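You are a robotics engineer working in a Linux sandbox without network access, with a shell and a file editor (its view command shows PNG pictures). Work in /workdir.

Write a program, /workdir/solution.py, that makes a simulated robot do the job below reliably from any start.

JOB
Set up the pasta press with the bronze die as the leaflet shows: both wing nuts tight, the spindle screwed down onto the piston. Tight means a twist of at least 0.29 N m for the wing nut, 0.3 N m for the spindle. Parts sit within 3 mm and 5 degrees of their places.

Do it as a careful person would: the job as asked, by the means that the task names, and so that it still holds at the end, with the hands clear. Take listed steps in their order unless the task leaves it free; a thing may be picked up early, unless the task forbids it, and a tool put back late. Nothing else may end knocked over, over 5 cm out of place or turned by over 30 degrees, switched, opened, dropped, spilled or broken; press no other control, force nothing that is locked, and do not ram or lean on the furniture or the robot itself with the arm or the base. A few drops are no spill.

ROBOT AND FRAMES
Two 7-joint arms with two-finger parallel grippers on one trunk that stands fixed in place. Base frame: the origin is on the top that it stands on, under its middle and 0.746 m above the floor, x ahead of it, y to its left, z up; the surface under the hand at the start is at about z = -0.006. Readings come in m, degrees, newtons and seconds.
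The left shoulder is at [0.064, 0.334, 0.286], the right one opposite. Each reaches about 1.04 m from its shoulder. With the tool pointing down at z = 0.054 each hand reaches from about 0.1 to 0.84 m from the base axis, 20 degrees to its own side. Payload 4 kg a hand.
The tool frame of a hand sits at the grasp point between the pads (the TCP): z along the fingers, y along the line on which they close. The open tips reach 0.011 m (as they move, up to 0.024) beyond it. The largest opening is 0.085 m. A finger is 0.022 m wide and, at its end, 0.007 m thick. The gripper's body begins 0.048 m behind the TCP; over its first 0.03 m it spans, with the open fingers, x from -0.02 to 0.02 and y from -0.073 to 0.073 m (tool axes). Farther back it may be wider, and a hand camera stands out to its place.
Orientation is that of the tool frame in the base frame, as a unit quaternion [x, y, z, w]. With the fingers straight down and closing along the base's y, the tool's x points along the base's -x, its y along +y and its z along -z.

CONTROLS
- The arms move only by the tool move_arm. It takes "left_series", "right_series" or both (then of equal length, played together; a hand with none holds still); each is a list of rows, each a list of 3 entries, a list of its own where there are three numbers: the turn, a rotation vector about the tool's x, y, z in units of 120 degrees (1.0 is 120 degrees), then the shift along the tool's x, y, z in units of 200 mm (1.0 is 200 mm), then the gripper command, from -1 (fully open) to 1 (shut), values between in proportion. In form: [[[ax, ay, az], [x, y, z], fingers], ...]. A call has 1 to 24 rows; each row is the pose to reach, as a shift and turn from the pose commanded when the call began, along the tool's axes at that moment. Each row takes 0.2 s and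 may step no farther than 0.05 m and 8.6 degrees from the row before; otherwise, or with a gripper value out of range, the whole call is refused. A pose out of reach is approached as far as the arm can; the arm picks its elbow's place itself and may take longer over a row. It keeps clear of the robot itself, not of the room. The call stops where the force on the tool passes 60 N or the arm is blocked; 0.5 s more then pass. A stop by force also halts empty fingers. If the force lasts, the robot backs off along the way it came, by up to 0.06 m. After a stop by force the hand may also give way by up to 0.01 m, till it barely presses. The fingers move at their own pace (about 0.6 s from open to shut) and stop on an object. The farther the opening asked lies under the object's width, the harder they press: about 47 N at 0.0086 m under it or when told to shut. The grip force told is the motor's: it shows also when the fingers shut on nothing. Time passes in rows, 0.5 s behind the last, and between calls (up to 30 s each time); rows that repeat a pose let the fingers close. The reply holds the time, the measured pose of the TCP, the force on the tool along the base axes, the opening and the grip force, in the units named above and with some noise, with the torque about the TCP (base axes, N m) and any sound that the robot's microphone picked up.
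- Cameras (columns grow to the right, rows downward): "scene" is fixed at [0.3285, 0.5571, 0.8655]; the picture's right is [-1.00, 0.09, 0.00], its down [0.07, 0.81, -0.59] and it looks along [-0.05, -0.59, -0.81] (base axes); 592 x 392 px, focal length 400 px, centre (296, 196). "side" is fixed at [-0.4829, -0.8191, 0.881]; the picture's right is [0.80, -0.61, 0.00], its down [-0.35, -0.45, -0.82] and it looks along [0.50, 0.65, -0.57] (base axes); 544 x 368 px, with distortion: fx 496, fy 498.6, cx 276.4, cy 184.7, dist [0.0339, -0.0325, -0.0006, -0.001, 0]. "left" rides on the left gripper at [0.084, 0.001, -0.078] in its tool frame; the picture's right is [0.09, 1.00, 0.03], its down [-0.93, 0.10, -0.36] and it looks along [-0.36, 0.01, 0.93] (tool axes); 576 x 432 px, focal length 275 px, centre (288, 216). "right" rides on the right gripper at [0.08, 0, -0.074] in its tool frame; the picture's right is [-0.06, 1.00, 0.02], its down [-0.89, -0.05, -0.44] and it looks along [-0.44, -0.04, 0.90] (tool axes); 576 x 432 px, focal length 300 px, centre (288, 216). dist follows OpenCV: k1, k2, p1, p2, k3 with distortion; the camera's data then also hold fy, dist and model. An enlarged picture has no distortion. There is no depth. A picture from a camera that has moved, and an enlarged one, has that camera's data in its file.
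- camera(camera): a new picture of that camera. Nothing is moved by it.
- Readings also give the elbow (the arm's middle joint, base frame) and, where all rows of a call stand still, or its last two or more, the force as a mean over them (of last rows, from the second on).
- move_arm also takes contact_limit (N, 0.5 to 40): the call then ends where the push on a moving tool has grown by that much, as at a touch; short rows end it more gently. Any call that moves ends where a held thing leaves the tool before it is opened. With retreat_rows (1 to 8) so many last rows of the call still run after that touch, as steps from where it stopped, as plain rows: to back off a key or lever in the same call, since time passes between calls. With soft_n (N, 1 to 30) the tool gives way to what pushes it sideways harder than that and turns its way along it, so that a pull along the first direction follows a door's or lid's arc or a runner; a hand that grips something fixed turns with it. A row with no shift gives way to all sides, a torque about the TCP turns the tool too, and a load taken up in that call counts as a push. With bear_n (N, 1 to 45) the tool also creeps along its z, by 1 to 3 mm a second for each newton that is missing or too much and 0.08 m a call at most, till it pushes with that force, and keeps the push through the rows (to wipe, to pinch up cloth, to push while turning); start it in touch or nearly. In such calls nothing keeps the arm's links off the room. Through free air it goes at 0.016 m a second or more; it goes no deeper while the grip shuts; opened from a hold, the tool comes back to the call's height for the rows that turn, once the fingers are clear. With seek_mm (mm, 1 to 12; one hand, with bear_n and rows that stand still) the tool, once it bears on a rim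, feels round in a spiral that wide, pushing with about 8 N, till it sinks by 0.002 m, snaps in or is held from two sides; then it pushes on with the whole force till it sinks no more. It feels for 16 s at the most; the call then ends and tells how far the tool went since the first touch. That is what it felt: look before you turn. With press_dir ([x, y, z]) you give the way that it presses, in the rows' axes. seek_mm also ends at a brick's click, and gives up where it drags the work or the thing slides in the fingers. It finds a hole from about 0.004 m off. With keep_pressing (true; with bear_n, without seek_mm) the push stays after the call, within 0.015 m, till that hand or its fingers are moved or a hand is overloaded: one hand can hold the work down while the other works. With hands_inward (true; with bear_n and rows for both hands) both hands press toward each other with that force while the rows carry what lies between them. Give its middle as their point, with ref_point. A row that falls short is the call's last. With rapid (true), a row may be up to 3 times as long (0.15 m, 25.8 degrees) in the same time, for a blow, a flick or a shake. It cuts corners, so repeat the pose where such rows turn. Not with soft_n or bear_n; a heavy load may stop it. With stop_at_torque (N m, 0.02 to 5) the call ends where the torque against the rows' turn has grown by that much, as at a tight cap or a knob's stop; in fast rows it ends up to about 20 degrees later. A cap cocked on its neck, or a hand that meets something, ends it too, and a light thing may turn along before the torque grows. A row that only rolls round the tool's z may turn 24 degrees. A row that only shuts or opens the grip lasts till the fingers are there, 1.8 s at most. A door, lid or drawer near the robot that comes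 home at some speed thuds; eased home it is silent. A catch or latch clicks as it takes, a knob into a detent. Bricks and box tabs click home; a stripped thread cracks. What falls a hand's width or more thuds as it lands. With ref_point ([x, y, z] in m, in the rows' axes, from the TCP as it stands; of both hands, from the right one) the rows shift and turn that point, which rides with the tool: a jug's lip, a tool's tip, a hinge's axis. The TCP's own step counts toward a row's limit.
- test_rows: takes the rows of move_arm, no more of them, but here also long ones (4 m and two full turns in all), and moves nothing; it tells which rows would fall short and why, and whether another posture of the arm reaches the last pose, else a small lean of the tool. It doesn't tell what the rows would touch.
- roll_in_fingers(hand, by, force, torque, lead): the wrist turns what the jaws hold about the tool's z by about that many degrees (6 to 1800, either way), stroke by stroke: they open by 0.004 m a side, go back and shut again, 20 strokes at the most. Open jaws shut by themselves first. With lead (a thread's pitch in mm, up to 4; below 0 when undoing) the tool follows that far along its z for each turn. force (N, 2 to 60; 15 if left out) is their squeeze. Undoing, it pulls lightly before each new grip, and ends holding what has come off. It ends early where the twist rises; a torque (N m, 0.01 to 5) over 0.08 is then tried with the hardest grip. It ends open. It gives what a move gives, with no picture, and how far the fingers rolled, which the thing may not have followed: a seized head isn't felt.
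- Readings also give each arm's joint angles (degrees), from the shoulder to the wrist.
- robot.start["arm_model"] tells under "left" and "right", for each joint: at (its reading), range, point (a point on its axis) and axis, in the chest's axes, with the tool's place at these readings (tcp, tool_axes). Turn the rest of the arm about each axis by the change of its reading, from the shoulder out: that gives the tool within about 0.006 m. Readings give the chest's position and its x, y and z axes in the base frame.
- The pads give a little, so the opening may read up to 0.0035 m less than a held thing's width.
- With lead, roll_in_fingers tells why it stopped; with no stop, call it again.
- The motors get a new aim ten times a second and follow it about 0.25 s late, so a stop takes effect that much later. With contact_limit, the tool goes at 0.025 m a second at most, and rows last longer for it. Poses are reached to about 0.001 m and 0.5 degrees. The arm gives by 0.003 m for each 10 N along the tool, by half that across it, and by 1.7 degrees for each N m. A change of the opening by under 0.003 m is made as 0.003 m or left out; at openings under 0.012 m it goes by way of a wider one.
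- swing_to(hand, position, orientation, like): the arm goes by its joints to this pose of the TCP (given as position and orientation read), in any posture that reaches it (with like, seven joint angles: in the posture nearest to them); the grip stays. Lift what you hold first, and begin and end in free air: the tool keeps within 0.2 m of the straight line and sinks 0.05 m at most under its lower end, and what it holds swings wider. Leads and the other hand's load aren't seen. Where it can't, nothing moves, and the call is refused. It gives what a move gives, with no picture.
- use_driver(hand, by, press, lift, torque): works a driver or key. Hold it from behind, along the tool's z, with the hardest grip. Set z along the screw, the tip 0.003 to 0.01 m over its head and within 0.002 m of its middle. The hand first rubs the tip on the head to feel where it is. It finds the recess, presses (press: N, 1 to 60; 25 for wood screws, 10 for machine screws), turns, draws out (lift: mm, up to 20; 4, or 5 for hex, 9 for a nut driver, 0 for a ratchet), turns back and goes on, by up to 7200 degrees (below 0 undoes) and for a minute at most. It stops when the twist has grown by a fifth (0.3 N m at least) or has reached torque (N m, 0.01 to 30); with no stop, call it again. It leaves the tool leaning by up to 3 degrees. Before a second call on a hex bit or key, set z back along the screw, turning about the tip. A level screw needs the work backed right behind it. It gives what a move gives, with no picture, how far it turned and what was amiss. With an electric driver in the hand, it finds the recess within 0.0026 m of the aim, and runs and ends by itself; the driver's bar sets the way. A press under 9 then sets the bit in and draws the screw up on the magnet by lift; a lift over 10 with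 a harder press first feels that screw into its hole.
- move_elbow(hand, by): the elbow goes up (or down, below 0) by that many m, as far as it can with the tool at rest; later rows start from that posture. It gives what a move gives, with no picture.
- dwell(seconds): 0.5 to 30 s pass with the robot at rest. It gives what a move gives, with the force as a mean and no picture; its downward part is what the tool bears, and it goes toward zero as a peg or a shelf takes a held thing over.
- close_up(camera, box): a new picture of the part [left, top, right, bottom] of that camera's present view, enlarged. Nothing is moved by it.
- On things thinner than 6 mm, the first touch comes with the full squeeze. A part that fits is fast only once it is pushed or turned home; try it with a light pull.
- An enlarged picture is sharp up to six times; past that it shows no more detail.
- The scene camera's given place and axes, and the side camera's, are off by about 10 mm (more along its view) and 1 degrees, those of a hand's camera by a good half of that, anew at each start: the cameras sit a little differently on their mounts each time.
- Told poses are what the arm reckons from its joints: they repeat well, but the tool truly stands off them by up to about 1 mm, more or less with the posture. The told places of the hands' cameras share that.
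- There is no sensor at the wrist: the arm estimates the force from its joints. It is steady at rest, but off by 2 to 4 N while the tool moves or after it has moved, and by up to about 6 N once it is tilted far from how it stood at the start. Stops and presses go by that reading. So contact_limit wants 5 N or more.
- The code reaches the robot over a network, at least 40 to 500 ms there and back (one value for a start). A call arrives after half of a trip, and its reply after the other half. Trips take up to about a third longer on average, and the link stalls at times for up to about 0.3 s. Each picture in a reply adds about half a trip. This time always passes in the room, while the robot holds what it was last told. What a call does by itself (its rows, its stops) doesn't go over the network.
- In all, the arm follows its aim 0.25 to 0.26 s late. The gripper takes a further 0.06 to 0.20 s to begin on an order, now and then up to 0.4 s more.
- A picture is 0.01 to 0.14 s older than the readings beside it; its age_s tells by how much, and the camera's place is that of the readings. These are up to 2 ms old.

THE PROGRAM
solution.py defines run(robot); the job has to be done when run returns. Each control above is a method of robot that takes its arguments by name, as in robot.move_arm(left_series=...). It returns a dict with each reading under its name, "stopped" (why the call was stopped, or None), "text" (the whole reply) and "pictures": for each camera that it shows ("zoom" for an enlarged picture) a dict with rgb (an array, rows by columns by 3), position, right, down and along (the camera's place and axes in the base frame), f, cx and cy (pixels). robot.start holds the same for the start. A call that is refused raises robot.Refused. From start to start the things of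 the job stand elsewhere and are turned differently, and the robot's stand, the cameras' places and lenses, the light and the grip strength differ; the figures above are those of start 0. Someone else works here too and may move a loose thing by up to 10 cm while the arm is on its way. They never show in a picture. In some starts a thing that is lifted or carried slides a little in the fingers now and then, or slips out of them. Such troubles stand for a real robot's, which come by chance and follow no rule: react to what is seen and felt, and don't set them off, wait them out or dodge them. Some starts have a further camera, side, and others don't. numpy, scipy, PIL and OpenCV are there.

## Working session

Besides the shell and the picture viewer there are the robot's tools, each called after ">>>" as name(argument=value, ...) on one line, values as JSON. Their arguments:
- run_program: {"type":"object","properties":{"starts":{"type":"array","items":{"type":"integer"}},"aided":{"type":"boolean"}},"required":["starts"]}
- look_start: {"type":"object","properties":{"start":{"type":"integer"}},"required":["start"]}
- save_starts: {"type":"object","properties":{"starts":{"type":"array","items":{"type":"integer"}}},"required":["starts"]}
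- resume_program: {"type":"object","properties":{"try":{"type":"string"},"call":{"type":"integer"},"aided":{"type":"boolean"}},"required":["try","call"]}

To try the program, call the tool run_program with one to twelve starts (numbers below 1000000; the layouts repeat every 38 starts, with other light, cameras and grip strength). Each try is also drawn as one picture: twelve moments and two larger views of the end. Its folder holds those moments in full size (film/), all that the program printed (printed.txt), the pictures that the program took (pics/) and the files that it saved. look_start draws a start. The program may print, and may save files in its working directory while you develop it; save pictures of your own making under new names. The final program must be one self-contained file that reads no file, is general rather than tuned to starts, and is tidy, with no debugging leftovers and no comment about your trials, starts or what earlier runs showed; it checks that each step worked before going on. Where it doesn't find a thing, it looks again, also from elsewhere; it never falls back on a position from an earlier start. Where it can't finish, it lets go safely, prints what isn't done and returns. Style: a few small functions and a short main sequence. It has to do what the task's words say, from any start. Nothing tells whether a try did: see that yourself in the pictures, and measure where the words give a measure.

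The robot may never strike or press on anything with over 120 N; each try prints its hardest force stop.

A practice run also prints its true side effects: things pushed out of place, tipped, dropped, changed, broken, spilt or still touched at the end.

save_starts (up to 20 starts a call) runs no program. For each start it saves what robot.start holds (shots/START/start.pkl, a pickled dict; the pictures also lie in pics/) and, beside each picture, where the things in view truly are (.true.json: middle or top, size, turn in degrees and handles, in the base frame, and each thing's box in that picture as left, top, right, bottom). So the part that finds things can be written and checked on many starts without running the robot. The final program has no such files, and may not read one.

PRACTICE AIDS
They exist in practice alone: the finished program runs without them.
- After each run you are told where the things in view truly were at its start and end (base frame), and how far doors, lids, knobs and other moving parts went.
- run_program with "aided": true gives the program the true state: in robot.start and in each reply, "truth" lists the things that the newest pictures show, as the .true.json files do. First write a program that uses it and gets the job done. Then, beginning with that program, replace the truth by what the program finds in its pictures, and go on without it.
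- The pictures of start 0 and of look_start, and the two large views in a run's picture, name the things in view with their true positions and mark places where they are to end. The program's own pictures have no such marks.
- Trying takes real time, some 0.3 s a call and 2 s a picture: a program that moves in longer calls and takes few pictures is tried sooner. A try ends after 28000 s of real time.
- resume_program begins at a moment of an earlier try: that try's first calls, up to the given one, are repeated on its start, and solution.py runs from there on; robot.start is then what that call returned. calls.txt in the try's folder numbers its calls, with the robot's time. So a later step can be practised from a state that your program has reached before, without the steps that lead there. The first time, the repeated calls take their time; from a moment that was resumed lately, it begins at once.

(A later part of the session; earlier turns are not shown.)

```bash
cd /workdir && cat src/a_head.py src/b_shapes.py src/c_vision.py
```

```text
"""Sets up the pasta press: die, barrel, piston, yoke, two wing nuts, spindle.

Things are found by matching the edges of simple shape models in the pictures of the hand
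cameras, which are first calibrated on the press's stand. Poses are 4 x 4 matrices in the
base frame. Lengths are in metres and angles in degrees; shapes are given in millimetres.
"""
import functools
import itertools
from dataclasses import dataclass, field, replace

import cv2
import numpy as np
from numpy.linalg import inv, norm
from scipy.spatial import ConvexHull
from scipy.spatial.transform import Rotation

MM = 0.001
BOTH = (1, -1)


class Trouble(Exception):
    """A step did not work."""


# ---------------------------------------------------------------- poses

def shift(x=0.0, y=0.0, z=0.0):
    pose = np.eye(4)
    pose[:3, 3] = x, y, z
    return pose


def turn(axes, *angles):
    """Turns about the named axes, each carried along by the turns before it."""
    pose = np.eye(4)
    for axis, angle in zip(axes, np.radians(angles)):
        i, j = {"x": (1, 2), "y": (2, 0), "z": (0, 1)}[axis]
        cos, sin = np.cos(angle), np.sin(angle)
        pose[:, [i, j]] = pose[:, [i, j]] @ [[cos, -sin], [sin, cos]]
    return pose


def make_pose(position, rotation):
    pose = shift(*position)
    pose[:3, :3] = rotation.as_matrix()
    return pose


def from_vector(vector):
    return make_pose(vector[:3], Rotation.from_rotvec(vector[3:], degrees=True))


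def to_vector(pose):
    return np.r_[pose[:3, 3], Rotation.from_matrix(pose[:3, :3]).as_rotvec(degrees=True)]


def apply(pose, points):
    return np.asarray(points) @ pose[:3, :3].T + pose[:3, 3]


def apart(a, b):
    return norm(a[:3, 3] - b[:3, 3])


def tilt(pose):
    return np.degrees(np.arccos(np.clip(pose[2, 2], -1, 1)))


def pointing_down(point, yaw, pitch=0.0):
    return shift(*point) @ turn("zy", yaw, 180 + pitch)


def stride(start, end, step=0.035, angle=8.0):
    """How many rows the way from start to end takes."""
    way = to_vector(inv(start) @ end)
    return max(norm(way[:3]) / step, norm(way[3:]) / angle)


def line(start, end, step=0.04, angle=8.4):
    """Evenly spaced poses after start, up to end."""
    way, count = to_vector(inv(start) @ end), int(stride(start, end, step, angle)) + 1
    return [start @ from_vector(way * k / count) for k in range(1, count + 1)]


# ---------------------------------------------------------------- shapes

# A colour is a range of hues and a range of saturations.
BRASS, BRONZE, WOOD = (27, 65, 0.25, 1), (15, 62, 0.25, 1), (5, 35, 0.2, 1)
PAINT, GREY = (-55, 32, 0.17, 1), (-180, 180, 0, 0.2)


@dataclass(eq=False)
class Solid:
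    """A profile of (radius, height) pairs swept round a rectangle with these half sides."""
    profile: list
    core: tuple = (0, 0)
    at: tuple = (0, 0, 0)
    lean: float = 0
    colour: tuple = None
    hole: bool = False

    def __post_init__(self):
        self.radii, self.levels = np.transpose(self.profile).astype(float)
        self.frame = shift(*self.at) @ turn("y", self.lean)

    def distance(self, points):
        points = apply(inv(self.frame), points)
        x, y = abs(points[..., 0]) - self.core[0], abs(points[..., 1]) - self.core[1]
        z = points[..., 2]
        side = np.hypot(np.maximum(x, 0), np.maximum(y, 0)) + np.minimum(np.maximum(x, y), 0)
        side -= np.interp(z, self.levels, self.radii)
        ends = np.maximum(self.levels[0] - z, z - self.levels[-1])
        return np.where(ends < 0.1, side, np.inf) if self.hole else np.maximum(side, ends)

    def ring(self, radius, level):
        """Short strokes (pairs of points) round the solid at one level."""
        angles = (np.arange(129) + 0.5) * np.pi / 64
        circle = np.c_[np.cos(angles), np.sin(angles)]
        outline = radius * circle + self.core * np.sign(circle)
        arc = np.r_[0, np.cumsum(norm(np.diff(outline, axis=0), axis=1))]
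        stops = np.linspace(0, arc[-1], 4 * int(1.2 * arc[-1] ** 0.5), endpoint=False)[:, None] + [0, 0.1]
        return np.dstack([*(np.interp(stops, arc, side) for side in outline.T), np.full(stops.shape, level)])

    def rims(self):
        return apply(self.frame, np.vstack([self.ring(*corner) for corner in self.profile]))

    def edges(self, eye):
        """The rims, and the flanks that a round solid shows to the eye."""
        x, y, _ = apply(inv(self.frame), eye)
        strokes = [self.rims]
        for (radius, low), (_, high) in itertools.pairwise(self.profile):
            if self.hole or any(self.core) or high - low < 4 or np.hypot(x, y) <= radius:
                continue
            for angle in np.arctan2(y, x) + np.arccos(radius / np.hypot(x, y)) * np.array([1, -1]):
                heights = np.arange(low + 1.5, high - 1, 2.5)[:, None, None] + [[0], [0.1]]
                foot = radius * np.array([np.cos(angle), np.sin(angle), 0])
                strokes.append(apply(self.frame, foot + heights * [0, 0, 1]))
        return np.vstack(strokes)


class Ball(Solid):
    def distance(self, points):
        return norm(points - self.at, axis=-1) - self.radii[0]

    def edges(self, eye):
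        facing = Rotation.align_vectors([eye - self.at], [[0, 0, 1]])[0]
        return apply(make_pose(self.at, facing), self.ring(*self.profile[0]))


class Plate(Solid):
    """A convex outline of (x, z) corners, as thick as the core is wide."""

    def sides(self):
        return ConvexHull(self.profile).equations.T

    def distance(self, points):
        return np.maximum((points[..., ::2] @ self.sides[:2] + self.sides[2]).max(axis=-1), abs(points[..., 1]) - self.core[1])

    def rims(self):
        corners = np.arange(len(self.profile))
        stops = np.arange(0.1, len(corners), 0.2)[:, None] + [0, 0.01]
        x, z = (np.interp(stops, corners, side, period=len(corners)) for side in (self.radii, self.levels))
        return np.vstack([np.dstack([x, np.full(x.shape, s * self.core[1]), z]) for s in BOTH])


def box(half_x, half_y, low, high, corner=0.5, **options):
    return Solid([(corner, low), (corner, high)], (half_x - corner, half_y - corner), **options)


def rod(radius, *levels, **options):
    return Solid([(radius, level) for level in levels], **options)


WING = [(7, 2), (14, 6), (20.4, 13.5), (20.4, 21.3), (15.2, 22.5), (7, 11.5)]
SHAPES = {
    "stand": [box(84, 48, 0, 7, 10), box(70, 38, 44, 56, 8, colour=PAINT),
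              Solid([(21, 44), (21, 51), (25.5, 51), (25.5, 54.5), (26.6, 56)], hole=True),
              *(Solid([(4, 56), (4, 152), (3, 153.5)], at=(56 * s, 0, 0)) for s in BOTH),
              *(rod(7, 7, 8, at=(72 * s, 36 * t, 0)) for s in BOTH for t in BOTH)],
    "bronze die": [Solid([(25, 0), (25, 13.1), (24.1, 14)], colour=BRONZE)],
    "steel die": [Solid([(25, 0), (25, 13.1), (24.1, 14)], colour=GREY)],
    "barrel": [Solid([(30, 0), (30, 12), (27, 15), (27, 70), (28, 71), (28, 76)], colour=BRASS),
               Solid([(23.4, 51), (23.4, 74.7), (24.7, 76)], hole=True)],
    "piston": [rod(23, 0, 11, colour=GREY), Solid([(7, 11), (7, 34.5), (5.5, 36)])],
    "yoke": [box(68, 22, 0, 12, 9, colour=PAINT), rod(15, 12, 29.5, colour=BRASS), rod(8, 0, 29.5, hole=True),
             *(rod(4.3, 0, 12, at=(56 * s, 0, 0), hole=True) for s in BOTH)],
    "wing nut": [Solid([(8.5, 0), (8.5, 11.2), (7.8, 12)], colour=BRASS), rod(4.3, 0, 12, hole=True),
                 *(Plate(np.array(WING) * (s, 1), (0, 1.7), colour=BRASS) for s in BOTH)],
    "spindle": [Solid([(5.5, 0), (7.5, 2), (7.5, 70)], colour=GREY), rod(13, 70.5, 89.5, colour=BRASS),
                rod(4.5, -37, 37, at=(0, 0, 80), lean=90),
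                *(Ball([(7, 0)], at=(42 * s, 0, 80)) for s in BOTH)],
    "block": [box(95, 32, 0, 34, 3, colour=WOOD)],
    "leaflet": [box(141, 200, -2, 0, at=(66, 0, 125), lean=-62),
                box(33, 56, -10, 0, at=(21, -95, 40), lean=-62, colour=PAINT)],
}


@dataclass(eq=False)
class Thing:
    """A shape of some size at some pose."""
    name: str
    pose: np.ndarray = field(default_factory=shift)
    size: float = 1.0
    solids: list = None

    def __post_init__(self):
        self.solids = self.solids or SHAPES[self.name]

    @property
    def frame(self):
        """Takes the shape's millimetres to the base frame."""
        return self.pose @ np.diag([self.size * MM] * 3 + [1])

    def spot(self, x=0, y=0, z=0):
        return self.pose @ shift(*np.array([x, y, z]) * self.size * MM)

    def at(self, pose):
        return replace(self, pose=pose)

    def points(self):
        return apply(self.frame, np.vstack([solid.rims[:, 0] for solid in self.solids]))

    def middle(self):
        points = self.points()
        return (points.min(axis=0) + points.max(axis=0)) / 2

    def distance(self, points):
        points = apply(inv(self.frame), points)
        body = np.min([solid.distance(points) for solid in self.solids if not solid.hole], axis=0)
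        holes = [-solid.distance(points) for solid in self.solids if solid.hole]
        return np.max([body, *holes], axis=0) * self.size * MM

    def edges(self, eye, others=()):
        """The strokes along the edges that the eye can see past the thing itself and the others."""
        strokes = apply(self.frame, np.vstack([s.edges(apply(inv(self.frame), eye)) for s in self.solids]))
        lengths = np.geomspace(5e-4, min(0.15, 0.6 * norm(eye - strokes.mean(axis=(0, 1)))), 50)
        for thing in (self, *others):
            sight = eye - strokes[:, :1]
            rays = strokes[:, :1] + sight / norm(sight, axis=2, keepdims=True) * lengths[:, None]
            strokes = strokes[(thing.distance(rays) > -0.1 * MM).all(axis=1)]
        return strokes


def gap(thing, others):
    """The least distance between a thing and any of the others."""
    points, least = thing.points(), 1.0
    for other in others:
        distance = other.distance(points).min()
        least = min(least, distance, thing.distance(other.points()).min() if distance < 0.04 else 1.0)
    return least


# ---------------------------------------------------------------- vision

FRAME = np.array([576, 432])


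def edge_field(image):
    """The edges of an image as complex numbers: twice their angle, with a strength of 0 to 1."""
    slope = (cv2.Sobel(image, -1, 1, 0) + 1j * cv2.Sobel(image, -1, 0, 1)) / 8
    edges = -(slope ** 2).mean(axis=2)
    return edges * (1 / (abs(edges) + (0.012 * (image.mean(axis=2) + 40)) ** 2))


def sample(image, pixels, outside=0.0):
    return cv2.remap(image, pixels.astype(np.float32), None, cv2.INTER_LINEAR, borderValue=[outside] * 3)


def has_colour(image, colour):
    hue, saturation, _ = cv2.split(cv2.cvtColor(image, cv2.COLOR_RGB2HSV))
    hue = (hue + 180) % 360 - 180
    return (colour[0] <= hue) & (hue <= colour[1]) & (colour[2] <= saturation) & (saturation <= colour[3])


def directions(strokes):
    """The directions of strokes in their first two coordinates, as complex numbers."""
    along = (strokes[:, 1, :2] - strokes[:, 0, :2]) @ [1, 1j]
    return along / (abs(along) + 1e-12)


def told_pose(data):
    return make_pose(data["position"], Rotation.from_matrix(np.c_[data["right"], data["down"], data["along"]]))


class Picture:
    """A picture from a hand's camera, with its colour cast taken out."""

    def __init__(self, data, arm):
        self.arm, self.hand, self.told = arm, arm.hand, told_pose(data)
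        self.focal, self.centre = data["f"], np.array([data["cx"], data["cy"]]) - 0.5
        self.image = cv2.GaussianBlur((data["rgb"] / arm.cast).astype(np.float32), (0, 0), 0.9)

    @property
    def camera(self):
        return self.told @ self.arm.camera_error

    def project(self, points):
        points = apply(inv(self.camera), points)
        return self.centre + self.focal * points[..., :2] / np.maximum(points[..., 2:], 0.01)

    def scenery(self):
        """The image with the fingers blanked out."""
        image = self.image.copy()
        for solid in self.hand.solids[-8:]:
            corners = self.project(apply(self.hand.frame, solid.rims[:, 0]))
            cv2.fillConvexPoly(image, cv2.convexHull(corners.astype(np.int32)), [np.nan] * 3)
        return image


class Map:
    """The pictures laid onto level planes, in which things are sought by their shape from above."""

    def __init__(self, pictures, middle, reach, cell):
        self.pictures, self.cell, self.floor = pictures, cell, middle[2]
        sides = [centre + np.arange(-half, half, cell) for centre, half in zip(middle, reach)]
        self.grid = np.dstack(np.meshgrid(*sides, self.floor))
        self.layer = functools.cache(self.layer)

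    def layer(self, level, colour):
        """The mean edges, or the mean share of a colour, so many double cells over the floor."""
        total, count = 0, 0
        for picture in self.pictures:
            image = sample(picture.scenery, picture.project(self.grid + [0, 0, 2 * level * self.cell]), np.nan)
            edges = edge_field(image)
            seen = np.isfinite(edges)
            total = total + np.where(seen, has_colour(np.nan_to_num(image), colour) if colour else edges, 0)
            count = count + seen
        return (total / np.maximum(count, 1)).astype(np.float32 if colour else np.complex64)

    def gather(self, cells, points, colour=None):
        """What the layers hold at the points (columns) of a shape that is put at each of the cells (rows)."""
        height, width, _ = self.grid.shape
        steps = np.rint(points / self.cell / [1, 1, 2]).astype(int)
        return np.transpose([self.layer(z, colour).take(cells + y * width + x, mode="clip") for x, y, z in steps])

    def free_cells(self, others):
        """The cells on the grey table top, ahead of the robot, that none of the others covers."""
        free = ((cv2.blur(self.layer(0, GREY), [round(0.25 / self.cell)] * 2) > 0.4) & (self.grid[..., 0] > 0)).astype(np.uint8)
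        for other in others:
            corners = (other.points() - self.grid[0, 0])[:, :2] / self.cell
            cv2.fillConvexPoly(free, cv2.convexHull(corners.astype(np.int32)), 0)
        return np.flatnonzero(free)

    def find(self, thing, poses, others=()):
        """Tries the poses at all cells clear of the others; gives the best score and the thing as found."""
        grid = self.grid.reshape(-1, 3)
        free = self.free_cells(others)
        best = 0.0, thing
        for face, yaws in poses:
            shape = thing.at(face)
            strokes = shape.edges(np.array([0, 0, 3.0]))
            strokes = strokes[::len(strokes) // 150 + 1]
            patches = colour_patches(shape)
            for yaw in yaws:
                spin = turn("z", yaw)
                cells, shares = free, np.ones(len(free))
                for colour, points in patches.items():
                    shares = shares * self.gather(cells, apply(spin, points), colour).mean(axis=1) ** (1 / len(patches))
                    cells, shares = cells[shares > 0.4], shares[shares > 0.4]
                turned = apply(spin, strokes)
                scores = shares ** 0.5 * (self.gather(cells, turned[:, 0]) @ directions(turned).conj() ** 2).real / len(turned)
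                if scores.max(initial=0) > best[0]:
                    best = scores.max(), thing.at(shift(*grid[cells[scores.argmax()]]) @ spin @ face)
        return best


def colour_patches(thing):
    """For each colour of a thing, a dozen points that show it from above."""
    low, high = thing.points().min(axis=0), thing.points().max(axis=0)
    places = np.random.default_rng(0).uniform(low, high, (500, 1, 3)) * [1, 1, 0]
    columns = places + np.linspace(high[2], low[2], 60)[:, None] * [0, 0, 1]
    inside = thing.distance(columns) < -MM
    tops = columns[np.arange(len(columns)), inside.argmax(axis=1)][inside.any(axis=1)]
    patches = {}
    for colour in (BRASS, BRONZE, PAINT, WOOD, GREY):
        within = [s.distance(apply(inv(thing.frame), tops)) < 0 for s in thing.solids if s.colour == colour]
        if np.any(within):
            patches[colour] = tops[np.any(within, axis=0)][:12]
    return patches


class Outline:
    """The edges of a thing that one picture should show."""

    def __init__(self, thing, picture, others):
        strokes = thing.edges(picture.camera[:3, 3], [picture.hand, *others])
        strokes = strokes[(abs(picture.project(strokes[:, 0]) - FRAME / 2) < FRAME / 2 - 4).all(axis=1)]
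        self.thing, self.picture, self.strokes = thing, picture, apply(inv(thing.frame), strokes)
        self.zoom = picture.focal / apart(thing.pose, picture.camera)
        self.along = directions(picture.project(strokes))
        self.across = np.c_[self.along.imag, -self.along.real]

    def pixels(self):
        return self.picture.project(apply(self.thing.frame, self.strokes[:, 0]))

    def agreement(self, slides=np.zeros((1, 2)), blur=0.7):
        """How well the picture's edges run along the outline, for each slide of it."""
        edges = edge_field(self.picture.image)
        edges = cv2.GaussianBlur(np.dstack([edges.real, edges.imag]), (0, 0), blur) @ [1, 1j]
        at = np.clip(np.rint(self.pixels() + slides[:, None]), 0, FRAME - 1).astype(int)
        return (edges[at[..., 1], at[..., 0]] @ self.along.conj() ** 2).real / len(self.along)

    def rough_misses(self, slack):
        """The misses across the edges, and their weights, from the best slide of the whole outline."""
        steps = np.linspace(-slack, slack, 31) * self.zoom
        slides = np.array(list(itertools.product(steps, steps)))
        best = slides[self.agreement(slides, max(0.7, 0.6 * (steps[1] - steps[0]))).argmax()]
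        return self.across @ best, np.ones(len(self.across))

    def fine_misses(self, spread):
        """The misses across the edges, and their weights, from the sharp changes near each stroke."""
        spread = max(spread * self.zoom, 0.7)
        steps = np.arange(-int(6 * spread) - 4, int(6 * spread) + 5) / 2
        cuts = sample(self.picture.image, self.pixels()[:, None] + self.across[:, None] * steps[:, None])
        change = norm(cuts[:, 2:] - cuts[:, :-2], axis=2) / (cuts.mean(axis=(1, 2))[:, None] + 40)
        before, peak, after = change[:, :-2], change[:, 1:-1], change[:, 2:]
        places = steps[2:-2] + 0.25 * np.clip((after - before) / np.maximum(2 * peak - before - after, 1e-6), -1, 1)
        weights = ((peak >= before) & (peak > after)) * peak ** 3 / (peak ** 2 + 0.036 ** 2)
        weights = weights * np.exp(-0.5 * (places / spread) ** 2)
        total = weights.sum(axis=1) + 1e-9
        return (weights * places).sum(axis=1) / total, total / (total + 0.03)


def fit(thing, pictures, freedom, slack, others=(), pivot=None):
    """Moves a thing onto its edges in the pictures and tells how well they agree, from 0 to 1.

    freedom: how far it may shift (3) and turn (3) in the pivot's axes, how much its size may change,
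    and how far the camera may shift (3) and turn (3) on its mount. slack: how far off it may be.
    """
    freedom = np.r_[freedom, np.zeros(13 - len(freedom))]
    free, arm = np.flatnonzero(freedom), pictures[0].arm
    pose, size, camera_error = thing.pose, thing.size, arm.camera_error
    pivot = shift(*pose[:3, 3]) if pivot is None else pivot

    def adopt(values):
        change = np.zeros(13)
        change[free] = values * freedom[free]
        thing.pose, thing.size = pivot @ from_vector(change[:6]) @ inv(pivot) @ pose, size + change[6]
        arm.camera_error = camera_error @ from_vector(change[7:])
        return np.concatenate([(o.pixels() * o.across).sum(axis=1) for o in outlines])

    values, unit = np.zeros(len(free)), np.eye(len(free))
    for spreads in ([0], [1.5, 1.5, 1, 1, 0.7, 0.7], [0.5] * 4 + [0.3] * 6):
        outlines = [o for o in (Outline(thing, p, others) for p in pictures) if len(o.strokes) > 20]
        if not outlines:
            return 0.0
        for spread in np.array(spreads) * MM:
            misses, weights = np.hstack([o.fine_misses(spread) if spread else o.rough_misses(slack) for o in outlines])
            noise = np.concatenate([np.full(len(o.strokes), 2 * np.hypot(o.zoom * (spread or MM), 0.7)) for o in outlines])
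            weights = np.sqrt(weights) / noise
            here = adopt(values)
            slopes = np.transpose([(adopt(values + 1e-3 * axis) - here) / 1e-3 * weights for axis in unit])
            values += np.linalg.lstsq(np.r_[slopes, unit], np.r_[misses * weights, -values], rcond=None)[0]
            adopt(values)
    return float(np.mean([o.agreement()[0] for o in outlines]))
```

```bash
cd /workdir && cat src/d_arm.py src/e_bench.py
```

```text
# ---------------------------------------------------------------- arms

SHOULDER = np.array([0.06, 0.33, 0.286])
UPPER_ARM, FOREARM, WRIST = 0.4208, 0.3143, 0.3095
FULLY_OPEN = 0.085
TOUCH = 8
EXACTLY = 0.7 * MM


def finger_reach(opening):
    """How far the fingertips stand out beyond the TCP."""
    return np.sqrt(0.05715 ** 2 - (opening / 2 - 0.0062) ** 2) - 0.0328


@functools.cache
def hand_shape(opening):
    half, tip = opening / 2 / MM, finger_reach(opening) / MM
    solids = [box(20, 44, -90, -48, 5), rod(40, -125, -105, -85), rod(47, *range(-365, -120, 30)),
              box(20, 20, -104, -62, 5, at=(83, 0, 0)), box(25, 45, -155, -120, 5, at=(57, 0, 0)),
              box(12, 18, -102, -62, 3, at=(-45, 0, 0))]
    for s in BOTH:
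        solids += [box(11, 3.3, tip - 38, tip, at=(0, s * (half + 3.3), 0)),
                   box(8, 3.3, tip - 42, tip - 6, at=(0, s * (half + 9.6), 0)),
                   box(18, 17, -60, tip - 40, 3, at=(0, s * (half + 17), 0)),
                   box(18, 12, -100, tip - 58, 3, at=(0, s * (50 + 0.28 * half), 0))]
    return Thing("hand", solids=solids)


def colour_cast(data):
    pixels = data["rgb"].reshape(-1, 3) + 1.0
    return np.median(pixels / pixels.mean(axis=1, keepdims=True), axis=0)


class Arm:
    """One arm with its camera. load is the thing in its fingers, at its pose in the tool frame."""

    def __init__(self, robot, side):
        self.robot, self.side, self.sign = robot, side, 1 if side == "left" else -1
        self.reply, self.grip, self.load = robot.start, FULLY_OPEN, None
        self.shoulder = SHOULDER * [1, self.sign, 1]
        data = robot.start["pictures"][side]
        self.mount, self.focal, self.cast = inv(self.pose) @ told_pose(data), data["f"], colour_cast(data)
        self.camera_error = np.eye(4)

    def reading(self, name):
        return np.array(self.reply[f"{self.side}_{name}"])

    @property
    def pose(self):
        return make_pose(self.reading("position"), Rotation.from_quat(self.reading("orientation")))

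    @property
    def opening(self):
        return float(self.reading("gripper_width"))

    @property
    def hand(self):
        return hand_shape(self.opening).at(self.pose)

    def wrist(self, pose):
        return apply(pose, [0, 0, -WRIST]) - self.shoulder

    def polar(self, pose):
        """A pose as the wrist's heading, reach and height, the tool's lean, and its roll from the heading."""
        x, y, z = self.wrist(pose)
        heading = np.degrees(np.arctan2(y, x))
        relative = turn("xz", 180, -heading) @ pose
        return np.r_[heading, np.hypot(x, y), z, Rotation.from_matrix(relative[:3, :3]).as_euler("XYZ", degrees=True)]

    def joints_for(self, pose):
        """Roughly the joint angles that reach a pose with the elbow up."""
        heading, reach, height, *_, roll = self.polar(pose)
        cosine = (reach ** 2 + height ** 2 - UPPER_ARM ** 2 - FOREARM ** 2) / (2 * UPPER_ARM * FOREARM)
        bend = np.arccos(np.clip(cosine, -1, 1))
        lean = np.arctan2(reach, height) - np.arctan2(FOREARM * np.sin(bend), UPPER_ARM + FOREARM * np.cos(bend))
        lean, bend = np.degrees([lean, bend])
        flex = tilt(turn("yz", -lean - bend, -heading) @ pose)
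        return np.array([-self.sign * heading, lean, 0, bend, 0, flex, self.sign * roll])

    def reaches(self, pose):
        heading, _, _, bend, _, flex, roll = abs(self.joints_for(pose))
        return heading < 120 and 15 < bend < 142 and flex < 113 and roll < 152 and norm(self.wrist(pose)[:2]) > 0.15

    def arc(self, *stops):
        """Poses that lead from stop to stop round the shoulder and never roll the wrist through its limit."""
        def pose(heading, reach, height, *angles):
            wrist = shift(*self.shoulder) @ turn("z", heading) @ shift(reach, 0, height)
            return wrist @ turn("xxyz", 180, *angles) @ shift(z=WRIST)

        path = []
        for first, last in itertools.pairwise(map(self.polar, stops)):
            samples = [pose(*values) for values in np.linspace(first, last, 21)]
            count = 20 * max(stride(a, b) for a, b in itertools.pairwise(samples))
            path += [pose(*values) for values in np.linspace(first, last, int(count) + 2)[1:]]
        return path

    def rows(self, poses):
        ways = [to_vector(inv(self.pose) @ pose) for pose in poses]
        for before, way in itertools.pairwise(ways):
            if norm(way[3:] - before[3:]) > 180:
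                way[3:] *= 1 - 360 / norm(way[3:])
        fingers = float(np.clip(1 - 2 * self.grip / FULLY_OPEN, -1, 1))
        return {f"{self.side}_series": [[list(way[3:] / 120), list(way[:3] / 0.2), fingers] for way in ways]}

    def can_follow(self, *stops):
        path = self.arc(self.pose, *stops)
        chosen = np.linspace(len(path) - 1, 0, 24).astype(int)[::-1]
        return "short" not in self.robot.test_rows(**self.rows([path[k] for k in chosen]))["text"]

    def run(self, poses, **options):
        """Takes the TCP through the poses, a row for each; gives the reason if it was stopped."""
        while poses:
            poses = line(self.pose, poses[0]) + poses[1:]
            self.reply, poses = self.robot.move_arm(**self.rows(poses[:24]), **options), poses[24:]
            if self.reply["stopped"] or (poses and apart(self.pose, poses[0]) > 0.08):
                return self.reply["stopped"] or "out of reach"
        return None

    def go(self, poses, within=3 * MM, **options):
        """Runs through the poses and makes sure of the last."""
        for way in (poses + poses[-1:], poses[-1:], poses[-1:], poses[-1:]):
            if reason := self.run(way, **options):
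                raise Trouble(f"the {self.side} arm stopped: {reason}")
            if abs(apply(inv(self.pose), poses[-1][:3, 3])).max() < within:
                return
        if apart(self.pose, poses[-1]) > 3 * MM:
            raise Trouble(f"the {self.side} arm fell short")

        self.grip = opening
        self.run([self.pose] * 3)

    def swing(self, pose):
        """Goes to the pose in the posture that joints_for assumes."""
        orientation = Rotation.from_matrix(pose[:3, :3]).as_quat()
        self.reply = self.robot.swing_to(hand=self.side, position=list(pose[:3, 3]), orientation=list(orientation),
                                         like=list(self.joints_for(pose)))

    def viewpoint(self, target, distance, yaw, pitch):
        """The tool pose that has the target in the middle of the picture."""
        return pointing_down(target, yaw * self.sign, pitch) @ shift(*-apply(self.mount, [0, 0, distance]))

    def look(self, target=None, width=None):
        """A whole picture, or one that is about so wide round a target."""
        if width is None:
            data = self.robot.camera(camera=self.side)["pictures"][self.side]
            self.cast = colour_cast(data)
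            return Picture(data, self)
        x, y, depth = apply(inv(self.pose @ self.mount @ self.camera_error), target)
        half = FRAME / 2 * np.clip(width * self.focal / depth / FRAME[0], 1 / 6, 1)
        middle = np.clip(FRAME / 2 + self.focal * np.array([x, y]) / depth, half, FRAME - half)
        reply = self.robot.close_up(camera=self.side, box=np.r_[middle - half, middle + half].tolist())
        return Picture(reply["pictures"]["zoom"], self)


# ---------------------------------------------------------------- the bench

HALF_ROUND, ALL_ROUND = range(0, 180, 4), range(0, 360, 6)

# The tilts at which a thing may rest, each with the turns that are worth trying.
FACES = {
    "stand": {0: HALF_ROUND},
    "leaflet": {0: range(-24, 25, 2)},
    "block": {0: HALF_ROUND},
    "barrel": {0: [0]},
    "yoke": {0: HALF_ROUND},
    "bronze die": {0: [0]},
    "spindle": {0: HALF_ROUND, 85.5: ALL_ROUND},
    "piston": {0: [0]},
    "steel die": {0: [0]},
    "wing nut": {0: HALF_ROUND},
}
SEEN = 0.4


def faces(thing, level=0.0):
    """The poses in which a thing may rest at some level, with their turns."""
    poses = []
    for angle, yaws in FACES[thing.name].items():
        points = thing.at(turn("x", angle)).points()
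        offset = shift(y=-points[:, 1].mean(), z=-points[:, 2].min()) if angle else shift()
        poses.append((shift(z=level) @ offset @ turn("x", angle), yaws))
    return poses


class Bench:
    """The two arms, and what they have seen of the things on the table."""

    def __init__(self, robot):
        self.arms = [Arm(robot, "left"), Arm(robot, "right")]
        self.stand = Thing("stand", shift(0.3, -0.1) @ turn("z", 90))
        self.trunk = Thing("trunk", solids=[rod(54, 0, 35, 70), box(74, 27, 70, 107, 5), *(rod(55, *range(0, 700, 50), at=(60, 330 * s, 0)) for s in BOTH)])
        self.fixed, self.built, self.loose = [], [], []

    @property
    def table(self):
        """The table top, with the walls round it."""
        x, y, z = self.stand.pose[:3, 3]
        return Thing("table", shift(x, y, z), solids=[box(900, 900, -50, 0), box(50, 900, 0, 900, at=(440, 0, 0)),
                                                      box(900, 50, 0, 900, at=(0, 680, 0))])

    def others(self, thing=None):
        return [other for other in self.fixed + self.built + self.loose if other is not thing]

    def partner(self, arm):
        return self.arms[arm is self.arms[0]]

    def obstacles(self, thing=None):
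        return [self.table, self.trunk, *self.others(thing)]

    def rest(self, arm):
        return pointing_down([0.38, self.stand.pose[1, 3] + 0.46 * arm.sign, 0.38], 90 * arm.sign)

    def park(self, arm):
        if apart(arm.pose, self.rest(arm)) > 0.02:
            self.fly(arm, self.rest(arm))
            arm.swing(self.rest(arm))

    def fly(self, arm, goal):
        """Takes the hand to the goal, just high enough to clear everything."""
        def raised(pose, level):
            return shift(z=max(level - pose[2, 3], 0)) @ pose

        def clear(pose):
            return all(gap(body.at(pose @ body.pose), self.obstacles()) > 0.02 for body in bodies)

        bodies = [hand_shape(arm.opening), hand_shape(arm.grip)] + [arm.load] * bool(arm.load)
        for level in np.arange(0.06, 0.42, 0.03):
            stops = raised(arm.pose, level), raised(goal, level)
            if all(map(clear, [stops[0], *arm.arc(*stops)])):
                break
        arm.go(arm.arc(arm.pose, *stops, goal))

    def travel(self, arm, goal):
        self.park(self.partner(arm))
        self.fly(arm, goal)

    def can_follow(self, arm, *stops):
        self.park(self.partner(arm))
        return arm.can_follow(*stops)

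    def view(self, arms, target, distance, yaw, pitch, width=None):
        """A picture of the target, from as near to the wished direction as one of the arms can get."""
        changes = sorted(itertools.product(range(-180, 180, 20), range(-30, 31, 10)), key=norm)
        for arm, (more_yaw, more_pitch) in itertools.product(arms, changes):
            pose = arm.viewpoint(target, distance, yaw + more_yaw, pitch + more_pitch)
            if arm.reaches(pose) and gap(arm.hand.at(pose), self.obstacles()) > 0.03 and self.can_follow(arm, pose):
                self.travel(arm, pose)
                return arm.look(target, width)
        raise Trouble("there is no way to look")

    def find_stand(self):
        """Finds the stand, which also gives the parts' size, and calibrates both cameras on it."""
        pictures = [self.view(self.arms, [x, 0, 0], 0.5, 0, 20) for x in (0.4, 0.2)]
        _, self.stand = Map(pictures, self.stand.pose[:3, 3], (0.22, 0.45), 0.003).find(self.stand, faces(self.stand))
        self.fixed = [self.stand]
        for arm in self.arms:
            pictures = [p for p in pictures if p.arm is arm]
            for distance, yaw, pitch in [(0.32, 0, 30), (0.34, 20, -20), (0.27, 60, 0), (0.34, 135, -20), (0.3, 150, 20), (0.27, 195, 0), (0.27, 260, 0)]:
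                pictures.append(self.view([arm], self.stand.spot(z=85)[:3, 3], distance, yaw, pitch, 0.26))
            for slack in (0.018, 0.008, 0.004):
                agreement = fit(self.stand, pictures, [0.02, 0.02, 0.01, 0, 0, 5, 0.03] + [0.005] * 3 + [0.6] * 3, slack)
            if agreement < 0.55:
                raise Trouble("the stand was not found")

    def survey(self):
        """A map of the whole table."""
        middle = self.stand.pose[:3, 3]
        pictures = [self.view([arm], middle + [x, y * arm.sign, 0], 0.48, yaw, pitch) for arm in self.arms[::-1]
                    for x, y, yaw, pitch in [(-0.12, 0.1, 0, 25), (0.1, 0.1, 0, 10), (0.12, 0.33, 30, 15), (-0.08, 0.33, 40, 30)]]
        return Map(pictures, middle, (0.36, 0.6), 0.002)

    def take_stock(self):
        table = self.survey()
        sheets = [Thing("leaflet", size=size) for size in np.arange(0.93, 1.15, 0.03)]
        self.fixed = [self.stand, max((table.find(s, faces(s), [self.stand]) for s in sheets), key=lambda f: f[0])[1]]
        for name in ("block", "barrel", "yoke", "bronze die", "spindle", "piston", "steel die"):
            thing = Thing(name, size=self.stand.size)
            self.loose.append(table.find(thing, faces(thing), self.others())[1])

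    def named(self, name):
        return [thing for thing in self.loose if thing.name == name]

    def close_views(self, point, reach):
        """A map of the table round a point."""
        arms = sorted(self.arms, key=lambda arm: abs(norm((point - arm.shoulder)[:2]) - 0.35))
        middle = np.r_[point[:2], self.stand.pose[2, 3]]
        pictures = [self.view(arms, middle + [0, 0, 0.02], 0.35, yaw, pitch, 2.7 * reach) for yaw, pitch in [(10, 30), (150, 10)]]
        return Map(pictures, middle, (reach, reach), reach / 110)

    def find_in(self, near, thing):
        """Seeks a thing in a map from close by; if it is there, notes its pose."""
        block, = self.named("block")
        finds = [near.find(thing, [face], self.others(thing)) for face in faces(thing)]
        if thing.name == "wing nut":
            others = [other for other in self.others(thing) if other is not block]
            finds += [near.find(thing, [face], others) for face in faces(thing, 34 * MM * block.size)]
        score, found = max(finds, key=lambda find: find[0])
        if score < 0.15 or fit(found, near.pictures, [0.003, 0.003, 0.001, 0, 0, 10], 0.003, self.others(thing)) < SEEN:
            return False
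        thing.pose = found.pose
        return True

    def locate(self, thing):
        """Finds a thing near where it was last seen, or else anywhere on the table."""
        if self.find_in(self.close_views(thing.middle(), 0.17), thing):
            return
        table, ruled_out = self.survey(), []
        for _ in range(4):
            _, guess = table.find(thing, faces(thing), self.others(thing) + ruled_out)
            if self.find_in(self.close_views(guess.middle(), 0.12), thing):
                return
            ruled_out.append(Thing("ruled out", shift(*guess.middle()), solids=[rod(80, 0, 1)]))
        raise Trouble(f"the {thing.name} was not found")

    def find_nuts(self):
        block, = self.named("block")
        near = self.close_views(block.middle(), 0.12)
        for _ in BOTH:
            nut = Thing("wing nut", block.pose, block.size)
            if not self.find_in(near, nut):
                self.locate(nut)
            self.loose.append(nut)
```

```bash
cd /workdir && cat src/f_handling.py src/dev.py src/x_first.py off.py state.py
```

```text
# ---------------------------------------------------------------- handling

ANY_WAY = range(0, 360, 15)

# Where a part may be held: the level, how far the tips go past it, the width there, the turns of the hand.
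HOLDS = {
    "bronze die": [(10, 4, 50, ANY_WAY)],
    "barrel": [(66, 10, 56, ANY_WAY)],
    "piston": [(29, 8, 14, ANY_WAY)],
    "yoke": [(7, 4, 44, (0, 180))],
    "wing nut": [(18, 8, 41, (90, 270)), (7, 4, 17, (0, 180))],
    "spindle": [(80, 9, 26, (0, 180)), (38, 1, 15, ANY_WAY)],
}


@dataclass
class Grasp:
    """An arm's TCP in the frame of a part, and the opening with which it comes."""
    arm: Arm
    pose: np.ndarray
    width: float
    opening: float

    def room(self, thing_pose, obstacles, opening):
        """The hand's clearance on a part at that pose, and on its way to it and up from it."""
        pose = thing_pose @ self.pose
        way = [p for back in (0.012, 0.045, 0.1) for p in (pose @ shift(z=-back), shift(z=back) @ pose)]
        if tilt(pose) < 125 or abs(pose[2, 1]) > 0.15 or not all(map(self.arm.reaches, [pose, *way])):
            return 0.0
        least = min(gap(hand_shape(width).at(pose), obstacles) for width in (self.width, opening))
        return 0.0 if least < 0.7 * MM else min(0.015, 8 * least, *(gap(hand_shape(opening).at(p), obstacles) for p in way))


def grasps(arms, thing, leans):
    for (level, bite, width, spins), arm, lean in itertools.product(HOLDS[thing.name], arms, leans):
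        level, bite, width = np.array([level, bite, width]) * MM * thing.size
        pose = shift(z=level) @ turn("y", 180 + lean) @ shift(z=bite - finger_reach(width))
        for spin in spins:
            grasp = Grasp(arm, turn("z", spin) @ pose, width, width + 0.012)
            if gap(hand_shape(width + 0.003).at(grasp.pose), [thing.at(shift())]) > 0.5 * MM:
                yield grasp


def plan(bench, thing, goals, leans):
    """The roomiest grasp that brings the thing to one of the goals, with that goal; or None."""
    obstacles = bench.obstacles(thing)

    def merit(grasp, pose, opening):
        room = grasp.room(pose, obstacles, opening)
        _, reach, _, _, _, roll = grasp.arm.polar(pose @ grasp.pose)
        return (room > 0.004) * (room / 0.004 - abs(reach - 0.42) / 0.15 - abs(roll) / 400 + tilt(pose @ grasp.pose) / 10)

    options = [(merit(grasp, thing.pose, grasp.opening), grasp) for grasp in grasps(bench.arms, thing, leans)]
    for worth, grasp in sorted(options, key=lambda option: -option[0]):
        if not worth:
            break
        goal = max(goals, key=lambda goal: merit(grasp, goal, grasp.width + 0.008))
        if merit(grasp, goal, grasp.width + 0.008):
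            if bench.can_follow(grasp.arm, *(shift(z=up) @ pose @ grasp.pose for pose in (thing.pose, goal) for up in (0.1, 0, 0.1))):
                return grasp, goal
    return None


def sight(arm, thing):
    """A close picture of a thing."""
    return arm.look(thing.middle(), 2.7 * norm(thing.points() - thing.middle(), axis=1).max() + 0.03)


def pick(bench, thing, grasp):
    """Comes up to a thing, looking again at each stage, and lifts it."""
    def confirm(slack):
        lean = 5 * (tilt(thing.pose) > 10)
        seen = thing.at(thing.pose)
        if fit(seen, [sight(arm, thing)], [0.005, 0.005, 0.0005, lean, lean, 5], slack, bench.others(thing), shift(*thing.middle())) < SEEN:
            raise Trouble(f"the {thing.name} is no longer where it was")
        thing.pose = seen.pose

    arm = grasp.arm
    arm.grip = FULLY_OPEN
    bench.travel(arm, thing.pose @ grasp.pose @ shift(z=-0.08))
    confirm(0.008)
    arm.grip = grasp.opening
    arm.go(line(arm.pose, thing.pose @ grasp.pose @ shift(z=-0.03), 0.015))
    confirm(0.003)
    arm.go(line(arm.pose, thing.pose @ grasp.pose, 0.004), EXACTLY, contact_limit=TOUCH)
    arm.set_grip(max(grasp.width - 0.012, 0))
    if abs(arm.opening - grasp.width) > 0.005:
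        raise Trouble(f"the fingers missed the {thing.name}")
    bench.loose.remove(thing)
    arm.load = thing.at(inv(arm.pose) @ thing.pose)
    arm.go(line(arm.pose, shift(z=0.04) @ arm.pose, 0.012))
    check_load(bench, arm, 0.005)


def check_load(bench, arm, slack):
    """Looks how the load sits in the fingers."""
    thing = arm.load.at(arm.pose @ arm.load.pose)
    pivot = arm.pose @ shift(z=finger_reach(arm.opening) - 0.005)
    if fit(thing, [sight(arm, thing)], [0.003, 0.001, 0.001, 0.5, 3, 2], slack, pivot=pivot) < SEEN:
        raise Trouble(f"the {thing.name} has slipped")
    arm.load.pose = inv(arm.pose) @ thing.pose


def bring(bench, arm, goal, entry):
    """Lowers the load towards its goal till it touches; tells how far over the goal it is then."""
    bench.travel(arm, shift(z=entry + 0.025) @ goal @ inv(arm.load.pose))
    check_load(bench, arm, 0.008)
    arm.go([shift(z=entry + 0.005) @ goal @ inv(arm.load.pose)])
    check_load(bench, arm, 0.003)
    arm.look()
    arm.go([shift(z=entry + 0.003) @ goal @ inv(arm.load.pose)], EXACTLY)
    arm.run(line(arm.pose, shift(z=-0.008) @ goal @ inv(arm.load.pose), 1.3 * MM), contact_limit=TOUCH)
    return (arm.pose @ arm.load.pose)[2, 3] - goal[2, 3]


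def let_go(arm):
    thing, arm.load = arm.load.at(arm.pose @ arm.load.pose), None
    arm.set_grip(arm.opening + 0.009)
    arm.go(line(arm.pose, arm.pose @ shift(z=-0.06), 0.012))
    arm.grip = FULLY_OPEN
    return thing


def free_spot(bench, thing):
    """The place on the table with the most room round it."""
    spots = np.array(list(itertools.product(np.arange(-0.16, 0.17, 0.01), np.arange(-0.3, 0.31, 0.01), [0]))) + bench.stand.pose[:3, 3]
    room = np.min([other.distance(spots + [0, 0, 0.005]) for other in bench.obstacles(thing)[1:]], axis=0)
    reach = np.min([abs(norm((spots - arm.shoulder)[:, :2], axis=1) - 0.42) for arm in bench.arms], axis=0)
    return shift(*spots[np.argmax(np.minimum(room, 0.12) - 0.2 * reach - 0.05 * abs(spots[:, 1] - bench.stand.pose[1, 3]))])


def relay(bench, thing):
    """Stands a thing upright on a free spot."""
    spot = free_spot(bench, thing)
    move = plan(bench, thing, [spot @ turn("z", spin) for spin in ANY_WAY], range(-45, 46, 15))
    if not move:
        raise Trouble(f"the {thing.name} cannot be reached")
    grasp, goal = move
    pick(bench, thing, grasp)
    bring(bench, grasp.arm, goal, 0)
    thing = let_go(grasp.arm)
    bench.loose.append(thing)
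    return thing


def recover(bench):
    """Frees both hands: what they still hold is put down on the table."""
    for arm in bench.arms:
        if arm.load and arm.opening - arm.grip > 0.004:
            thing = arm.load.at(arm.pose @ arm.load.pose)
            goal = shift(*(free_spot(bench, thing)[:3, 3] - np.r_[thing.middle()[:2], thing.points()[:, 2].min()])) @ arm.pose
            bench.travel(arm, shift(z=0.03) @ goal)
            arm.run(line(arm.pose, shift(z=-0.005) @ goal, 2 * MM), contact_limit=TOUCH)
        if arm.load:
            bench.loose.append(let_go(arm))
        elif arm.grip < FULLY_OPEN:
            arm.set_grip(arm.opening + 0.009)
            arm.go(line(arm.pose, arm.pose @ shift(z=-0.06), 0.012))
        arm.grip = FULLY_OPEN


def take(bench, name, goals):
    """Picks up a part in a grasp that suits one of the goals; gives the arm and that goal."""
    for _ in range(3):
        for thing in bench.named(name):
            if move := plan(bench, thing, goals, [0]):
                grasp, goal = move
                pick(bench, thing, grasp)
                return grasp.arm, goal
        relay(bench, thing)
    raise Trouble(f"the {name} cannot be gripped from above")




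# ---- dev hooks
import pickle, time, os
LOG=[]; FITS=[]; T0=time.time()
def V(p):
    v=to_vector(p); yaw=np.degrees(np.arctan2(p[1,0],p[0,0])); return f"[{v[0]*1e3:.1f} {v[1]*1e3:.1f} {v[2]*1e3:.1f} yaw {yaw:.1f} tilt {tilt(p):.1f}]"
_pi=Picture.__init__
def _pinit(self,data,arm):
    _pi(self,data,arm); self.n=len(LOG)
    LOG.append(dict({k:v for k,v in data.items() if k!='rgb'},jpg=cv2.imencode('.png',data['rgb'])[1],side=arm.side,reply={k:v for k,v in arm.reply.items() if k not in('pictures','text','arm_model')},err=arm.camera_error,cast=arm.cast))
Picture.__init__=_pinit
def TT(t): return (t.name,t.pose.copy(),t.size)
_fit=fit
def fit(thing,pictures,freedom,slack,others=(),pivot=None):
    p0=thing.pose; rec=dict(thing=TT(thing),pics=[p.n for p in pictures],freedom=freedom,slack=slack,others=[TT(o) for o in others if o.name in SHAPES],pivot=pivot)
    q=_fit(thing,pictures,freedom,slack,others,pivot); rec.update(out=TT(thing),q=q); FITS.append(rec)
    print(f"   fit#{len(FITS)-1} {thing.name} p{[p.n for p in pictures]} q={q:.2f} {V(thing.pose)} moved {((thing.pose-p0)[:3,3]*1e3).round(1)} s={thing.size:.3f}")
    return q
_find=Map.find
def _f(self,thing,*a,**k):
    t=time.time(); r=_find(self,thing,*a,**k); print(f"   find {thing.name} {r[0]:.2f} {V(r[1].pose)} {time.time()-t:.1f}s"); return r
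Map.find=_f
class Spy:
    def __init__(s,r): s._r=r; s.n=0; s.t=0; s.side='left'
    def __getattr__(s,k):
        f=getattr(s._r,k)
        if k in('start','Refused'): return f
        def g(**kw):
            s.n+=1; r=f(**kw); s.t=r.get('time',s.t)
            opts={a:b for a,b in kw.items() if not a.endswith('series')}
            if k in('move_arm','roll_in_fingers','dwell') and (opts or r['stopped'] or 'sound' in r['text']):
                side=kw.get('hand') or ('left' if 'left_series' in kw else 'right' if 'right_series' in kw else s.side); s.side=side
                p=make_pose(r[side+'_position'],Rotation.from_quat(r[side+'_orientation']))
                extra={a:b for a,b in r.items() if not a.startswith(('left','right','chest','text','pictures','time','stopped','truth'))}
                print(f"   c{s.n} t{s.t:.0f} {side[0]} {opts} {V(p)} F{r[side+'_wrist_force']} T{r[side+'_torque']} w{r[side+'_gripper_width']*1e3:.1f} g{r[side+'_grasp_force']}",(r['stopped'] or '')[:90],extra or '')
            if k=='test_rows' and 'short' in r['text']: print('   ',r['text'])
            return r
        return g
SNAP={}; BENCH=[]
_bi=Bench.__init__
def _binit(self,robot): _bi(self,robot); BENCH.append(self)
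Bench.__init__=_binit
def snap():
    b=BENCH[-1]
    SNAP[SPY.n]=dict(fixed=[TT(t) for t in b.fixed],built=[TT(t) for t in b.built],loose=[TT(t) for t in b.loose],arms=[(a.camera_error,a.cast,a.grip,a.load and TT(a.load),a.mount,a.focal) for a in b.arms])
def restore(robot):
    import base64
    S,st=pickle.loads(base64.b64decode(STATE)); SPY.n=CALL
    b=Bench(type('R',(),dict(start=st)))
    b.fixed,b.built,b.loose=([Thing(*t) for t in S[k]] for k in('fixed','built','loose')); b.stand=b.fixed[0]
    for a,(a.camera_error,a.cast,a.grip,l,a.mount,a.focal) in zip(b.arms,S['arms']): a.load=l and Thing(*l); a.robot=robot; a.reply=robot.start
    SPY.start=st
    return b
def _wrap(name):
    f=globals().get(name)
    if not f: return
    def sh(a): return f"{a.name}{V(a.pose)}" if isinstance(a,Thing) else f"grasp {a.arm.side} w{a.width*1e3:.0f} {V(a.pose)}" if type(a).__name__=='Grasp' else V(a) if getattr(a,'shape',0)==(4,4) else ' '.join(map(sh,a)) if isinstance(a,tuple) else f"{a:.4f}" if isinstance(a,float) else str(a) if isinstance(a,(str,bool,np.bool_)) or a is None else ''
    def g(*a,**k):
        print(f"> {name} c{SPY.n} t{SPY.t:.0f} r{time.time()-T0:.0f}",sh(a)); snap(); r=f(*a,**k); snap()
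        if r is not None: print(f"< {name}",sh(r))
        return r
    globals()[name]=g
for _n in 'plan pick bring let_go relay screw install locate recover'.split(): _wrap(_n)
_run=run
def run(robot):
    global SPY
    SPY=Spy(robot)
    np.set_printoptions(suppress=True,linewidth=200)
    try: _run(SPY)
    except Exception:
        import traceback; print('CRASH',traceback.format_exc())
    finally:
        st=dict(SPY.start); st['pictures']={k:v for k,v in st['pictures'].items() if k in('left','right')}
        pickle.dump(dict(start=st,pics=LOG,fits=FITS,snap=SNAP),open('log.pkl','wb'))
        print('END',f"c{SPY.n} t{SPY.t:.0f} r{time.time()-T0:.0f}")
        print(' '*2500)
def about(arm,centre,angle): 
    c=shift(*centre[:3,3]); return c@turn('z',-angle)@inv(c)@arm.pose
def screw(arm,goal,pitch):
    w=arm.opening
    for stroke in range(22):
        for k in range(6):
            arm.run([shift(z=-pitch*a/360)@about(arm,goal,a) for a in (15,30)],bear_n=5)
            if abs(arm.reading('torque')[2])>0.7: return
        if stroke in(0,4): sight(arm,arm.load.at(arm.pose@arm.load.pose))
        arm.set_grip(w+.007)
        arm.run([about(arm,goal,-a) for a in np.linspace(0,180,24)[1:]],stop_at_torque=2)
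        arm.set_grip(w-.012)
def run(robot):
    bench=Bench(robot)
    for arm in bench.arms: arm.swing(bench.rest(arm))
    bench.find_stand(); bench.take_stock(); bench.find_nuts()
    for name,x,z,entry,spins in [('bronze die',0,51,5,ANY_WAY),('barrel',0,56,9,ANY_WAY),('piston',0,107,25,ANY_WAY),('yoke',0,132,22,(0,180)),('wing nut',56,153.5,0,ANY_WAY)]:
        goals=[bench.stand.spot(x=x,z=z)@turn('z',s) for s in spins]
        for k in range(4):
            try:
                arm,goal=take(bench,name,goals)
                if name=='wing nut': goal=min(goals,key=lambda g:abs(arm.polar(g@inv(arm.load.pose))[5]+90))
                bring(bench,arm,goal,entry*MM*bench.stand.size); break
            except Trouble as t:
                print('TROUBLE',t); recover(bench)
                for th in bench.named(name): bench.locate(th)
        if name=='wing nut': screw(arm,goal,.00125)
        thing=let_go(arm)
        fit(thing,[sight(arm,thing)],[.003,.003,.003,2,2,2],.004,bench.others())
        print('  IN STAND',apply(inv(bench.stand.frame),thing.pose[:3,3]).round(1))
        bench.built.append(thing)
"""offline helpers: load a run's log.pkl as Pictures"""
import glob, pickle, types, time, sys
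exec(''.join(open(p).read() for p in sorted(glob.glob('/workdir/src/[a-w]_*.py'))))
from tr import truth
from mont import mont
np.set_printoptions(suppress=True,precision=4,linewidth=200)
def V(p):
    v=to_vector(p); yaw=np.degrees(np.arctan2(p[1,0],p[0,0])); return f"[{v[0]*1e3:.1f} {v[1]*1e3:.1f} {v[2]*1e3:.1f} yaw {yaw:.1f} tilt {tilt(p):.1f}]"
def load(run):
    global D
    D=pickle.load(open(f'/workdir/runs/{run}/log.pkl','rb'))
    robot=types.SimpleNamespace(start=D['start'])
    arms={s:Arm(robot,s) for s in('left','right')}; P=[]
    for d in D['pics']:
        a=arms[d['side']]; a.reply=d['reply']; d['rgb']=cv2.imdecode(d['jpg'],1); a.camera_error=d['err']
        if 'cast' in d: a.cast=d['cast']
        elif abs(d['f']-a.focal)<1: px=d['rgb'].reshape(-1,3)+1.; a.cast=np.median(px/px.mean(1,keepdims=True),0)
        P.append(Picture(d,a))
    load.fits=D.get('fits'); load.robot=robot; load.D=D
    return arms,P
def draw(pic,things,k=1,others=(),col=(0,255,0)):
    im=cv2.resize((255*np.clip(pic.image[...,::-1]/255.,0,1)**.7).astype(np.uint8),None,fx=k,fy=k,interpolation=cv2.INTER_CUBIC if k>=1 else cv2.INTER_AREA)
    for t in things:
        for u,v in (pic.project(t.edges(pic.camera[:3,3],[pic.hand,*others] if t.name!='hand' else [])[:,0])+.5)*k:
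            if 0<=u<im.shape[1] and 0<=v<im.shape[0]: im[int(v),int(u)]=col
    return im
def show(run,ks,cols=3,k=.8):
    arms,P=load(run); ims=[]; L=[]
    for i in ks:
        f=load.fits[i]; ims.append(draw(P[f['pics'][-1]],[Thing(*f['out'])],k,[Thing(*o) for o in f['others']])); L.append(f"#{i} {f['q']:.2f}")
    mont(ims,'v/a.png',cols,1,L)
if __name__=='__main__':
    show(sys.argv[1],[int(x) for x in sys.argv[2:]],*((2,1.2) if len(sys.argv)<5 else (3,.8) if len(sys.argv)<12 else (4,.6)))
"""python3 state.py RUN CALL -> src/x_state.py (use bench=restore(robot) with resume_program)"""
import sys,pickle,base64
D=pickle.load(open(f'/workdir/runs/{sys.argv[1]}/log.pkl','rb')); c=int(sys.argv[2]); st=D['start']
for p in st['pictures'].values(): p['rgb']=p['rgb'][::40,::40]
open('/workdir/src/x_state.py','w').write(f"CALL={c}\nSTATE={base64.b64encode(pickle.dumps((D['snap'][c],st)))!r}\n")
```

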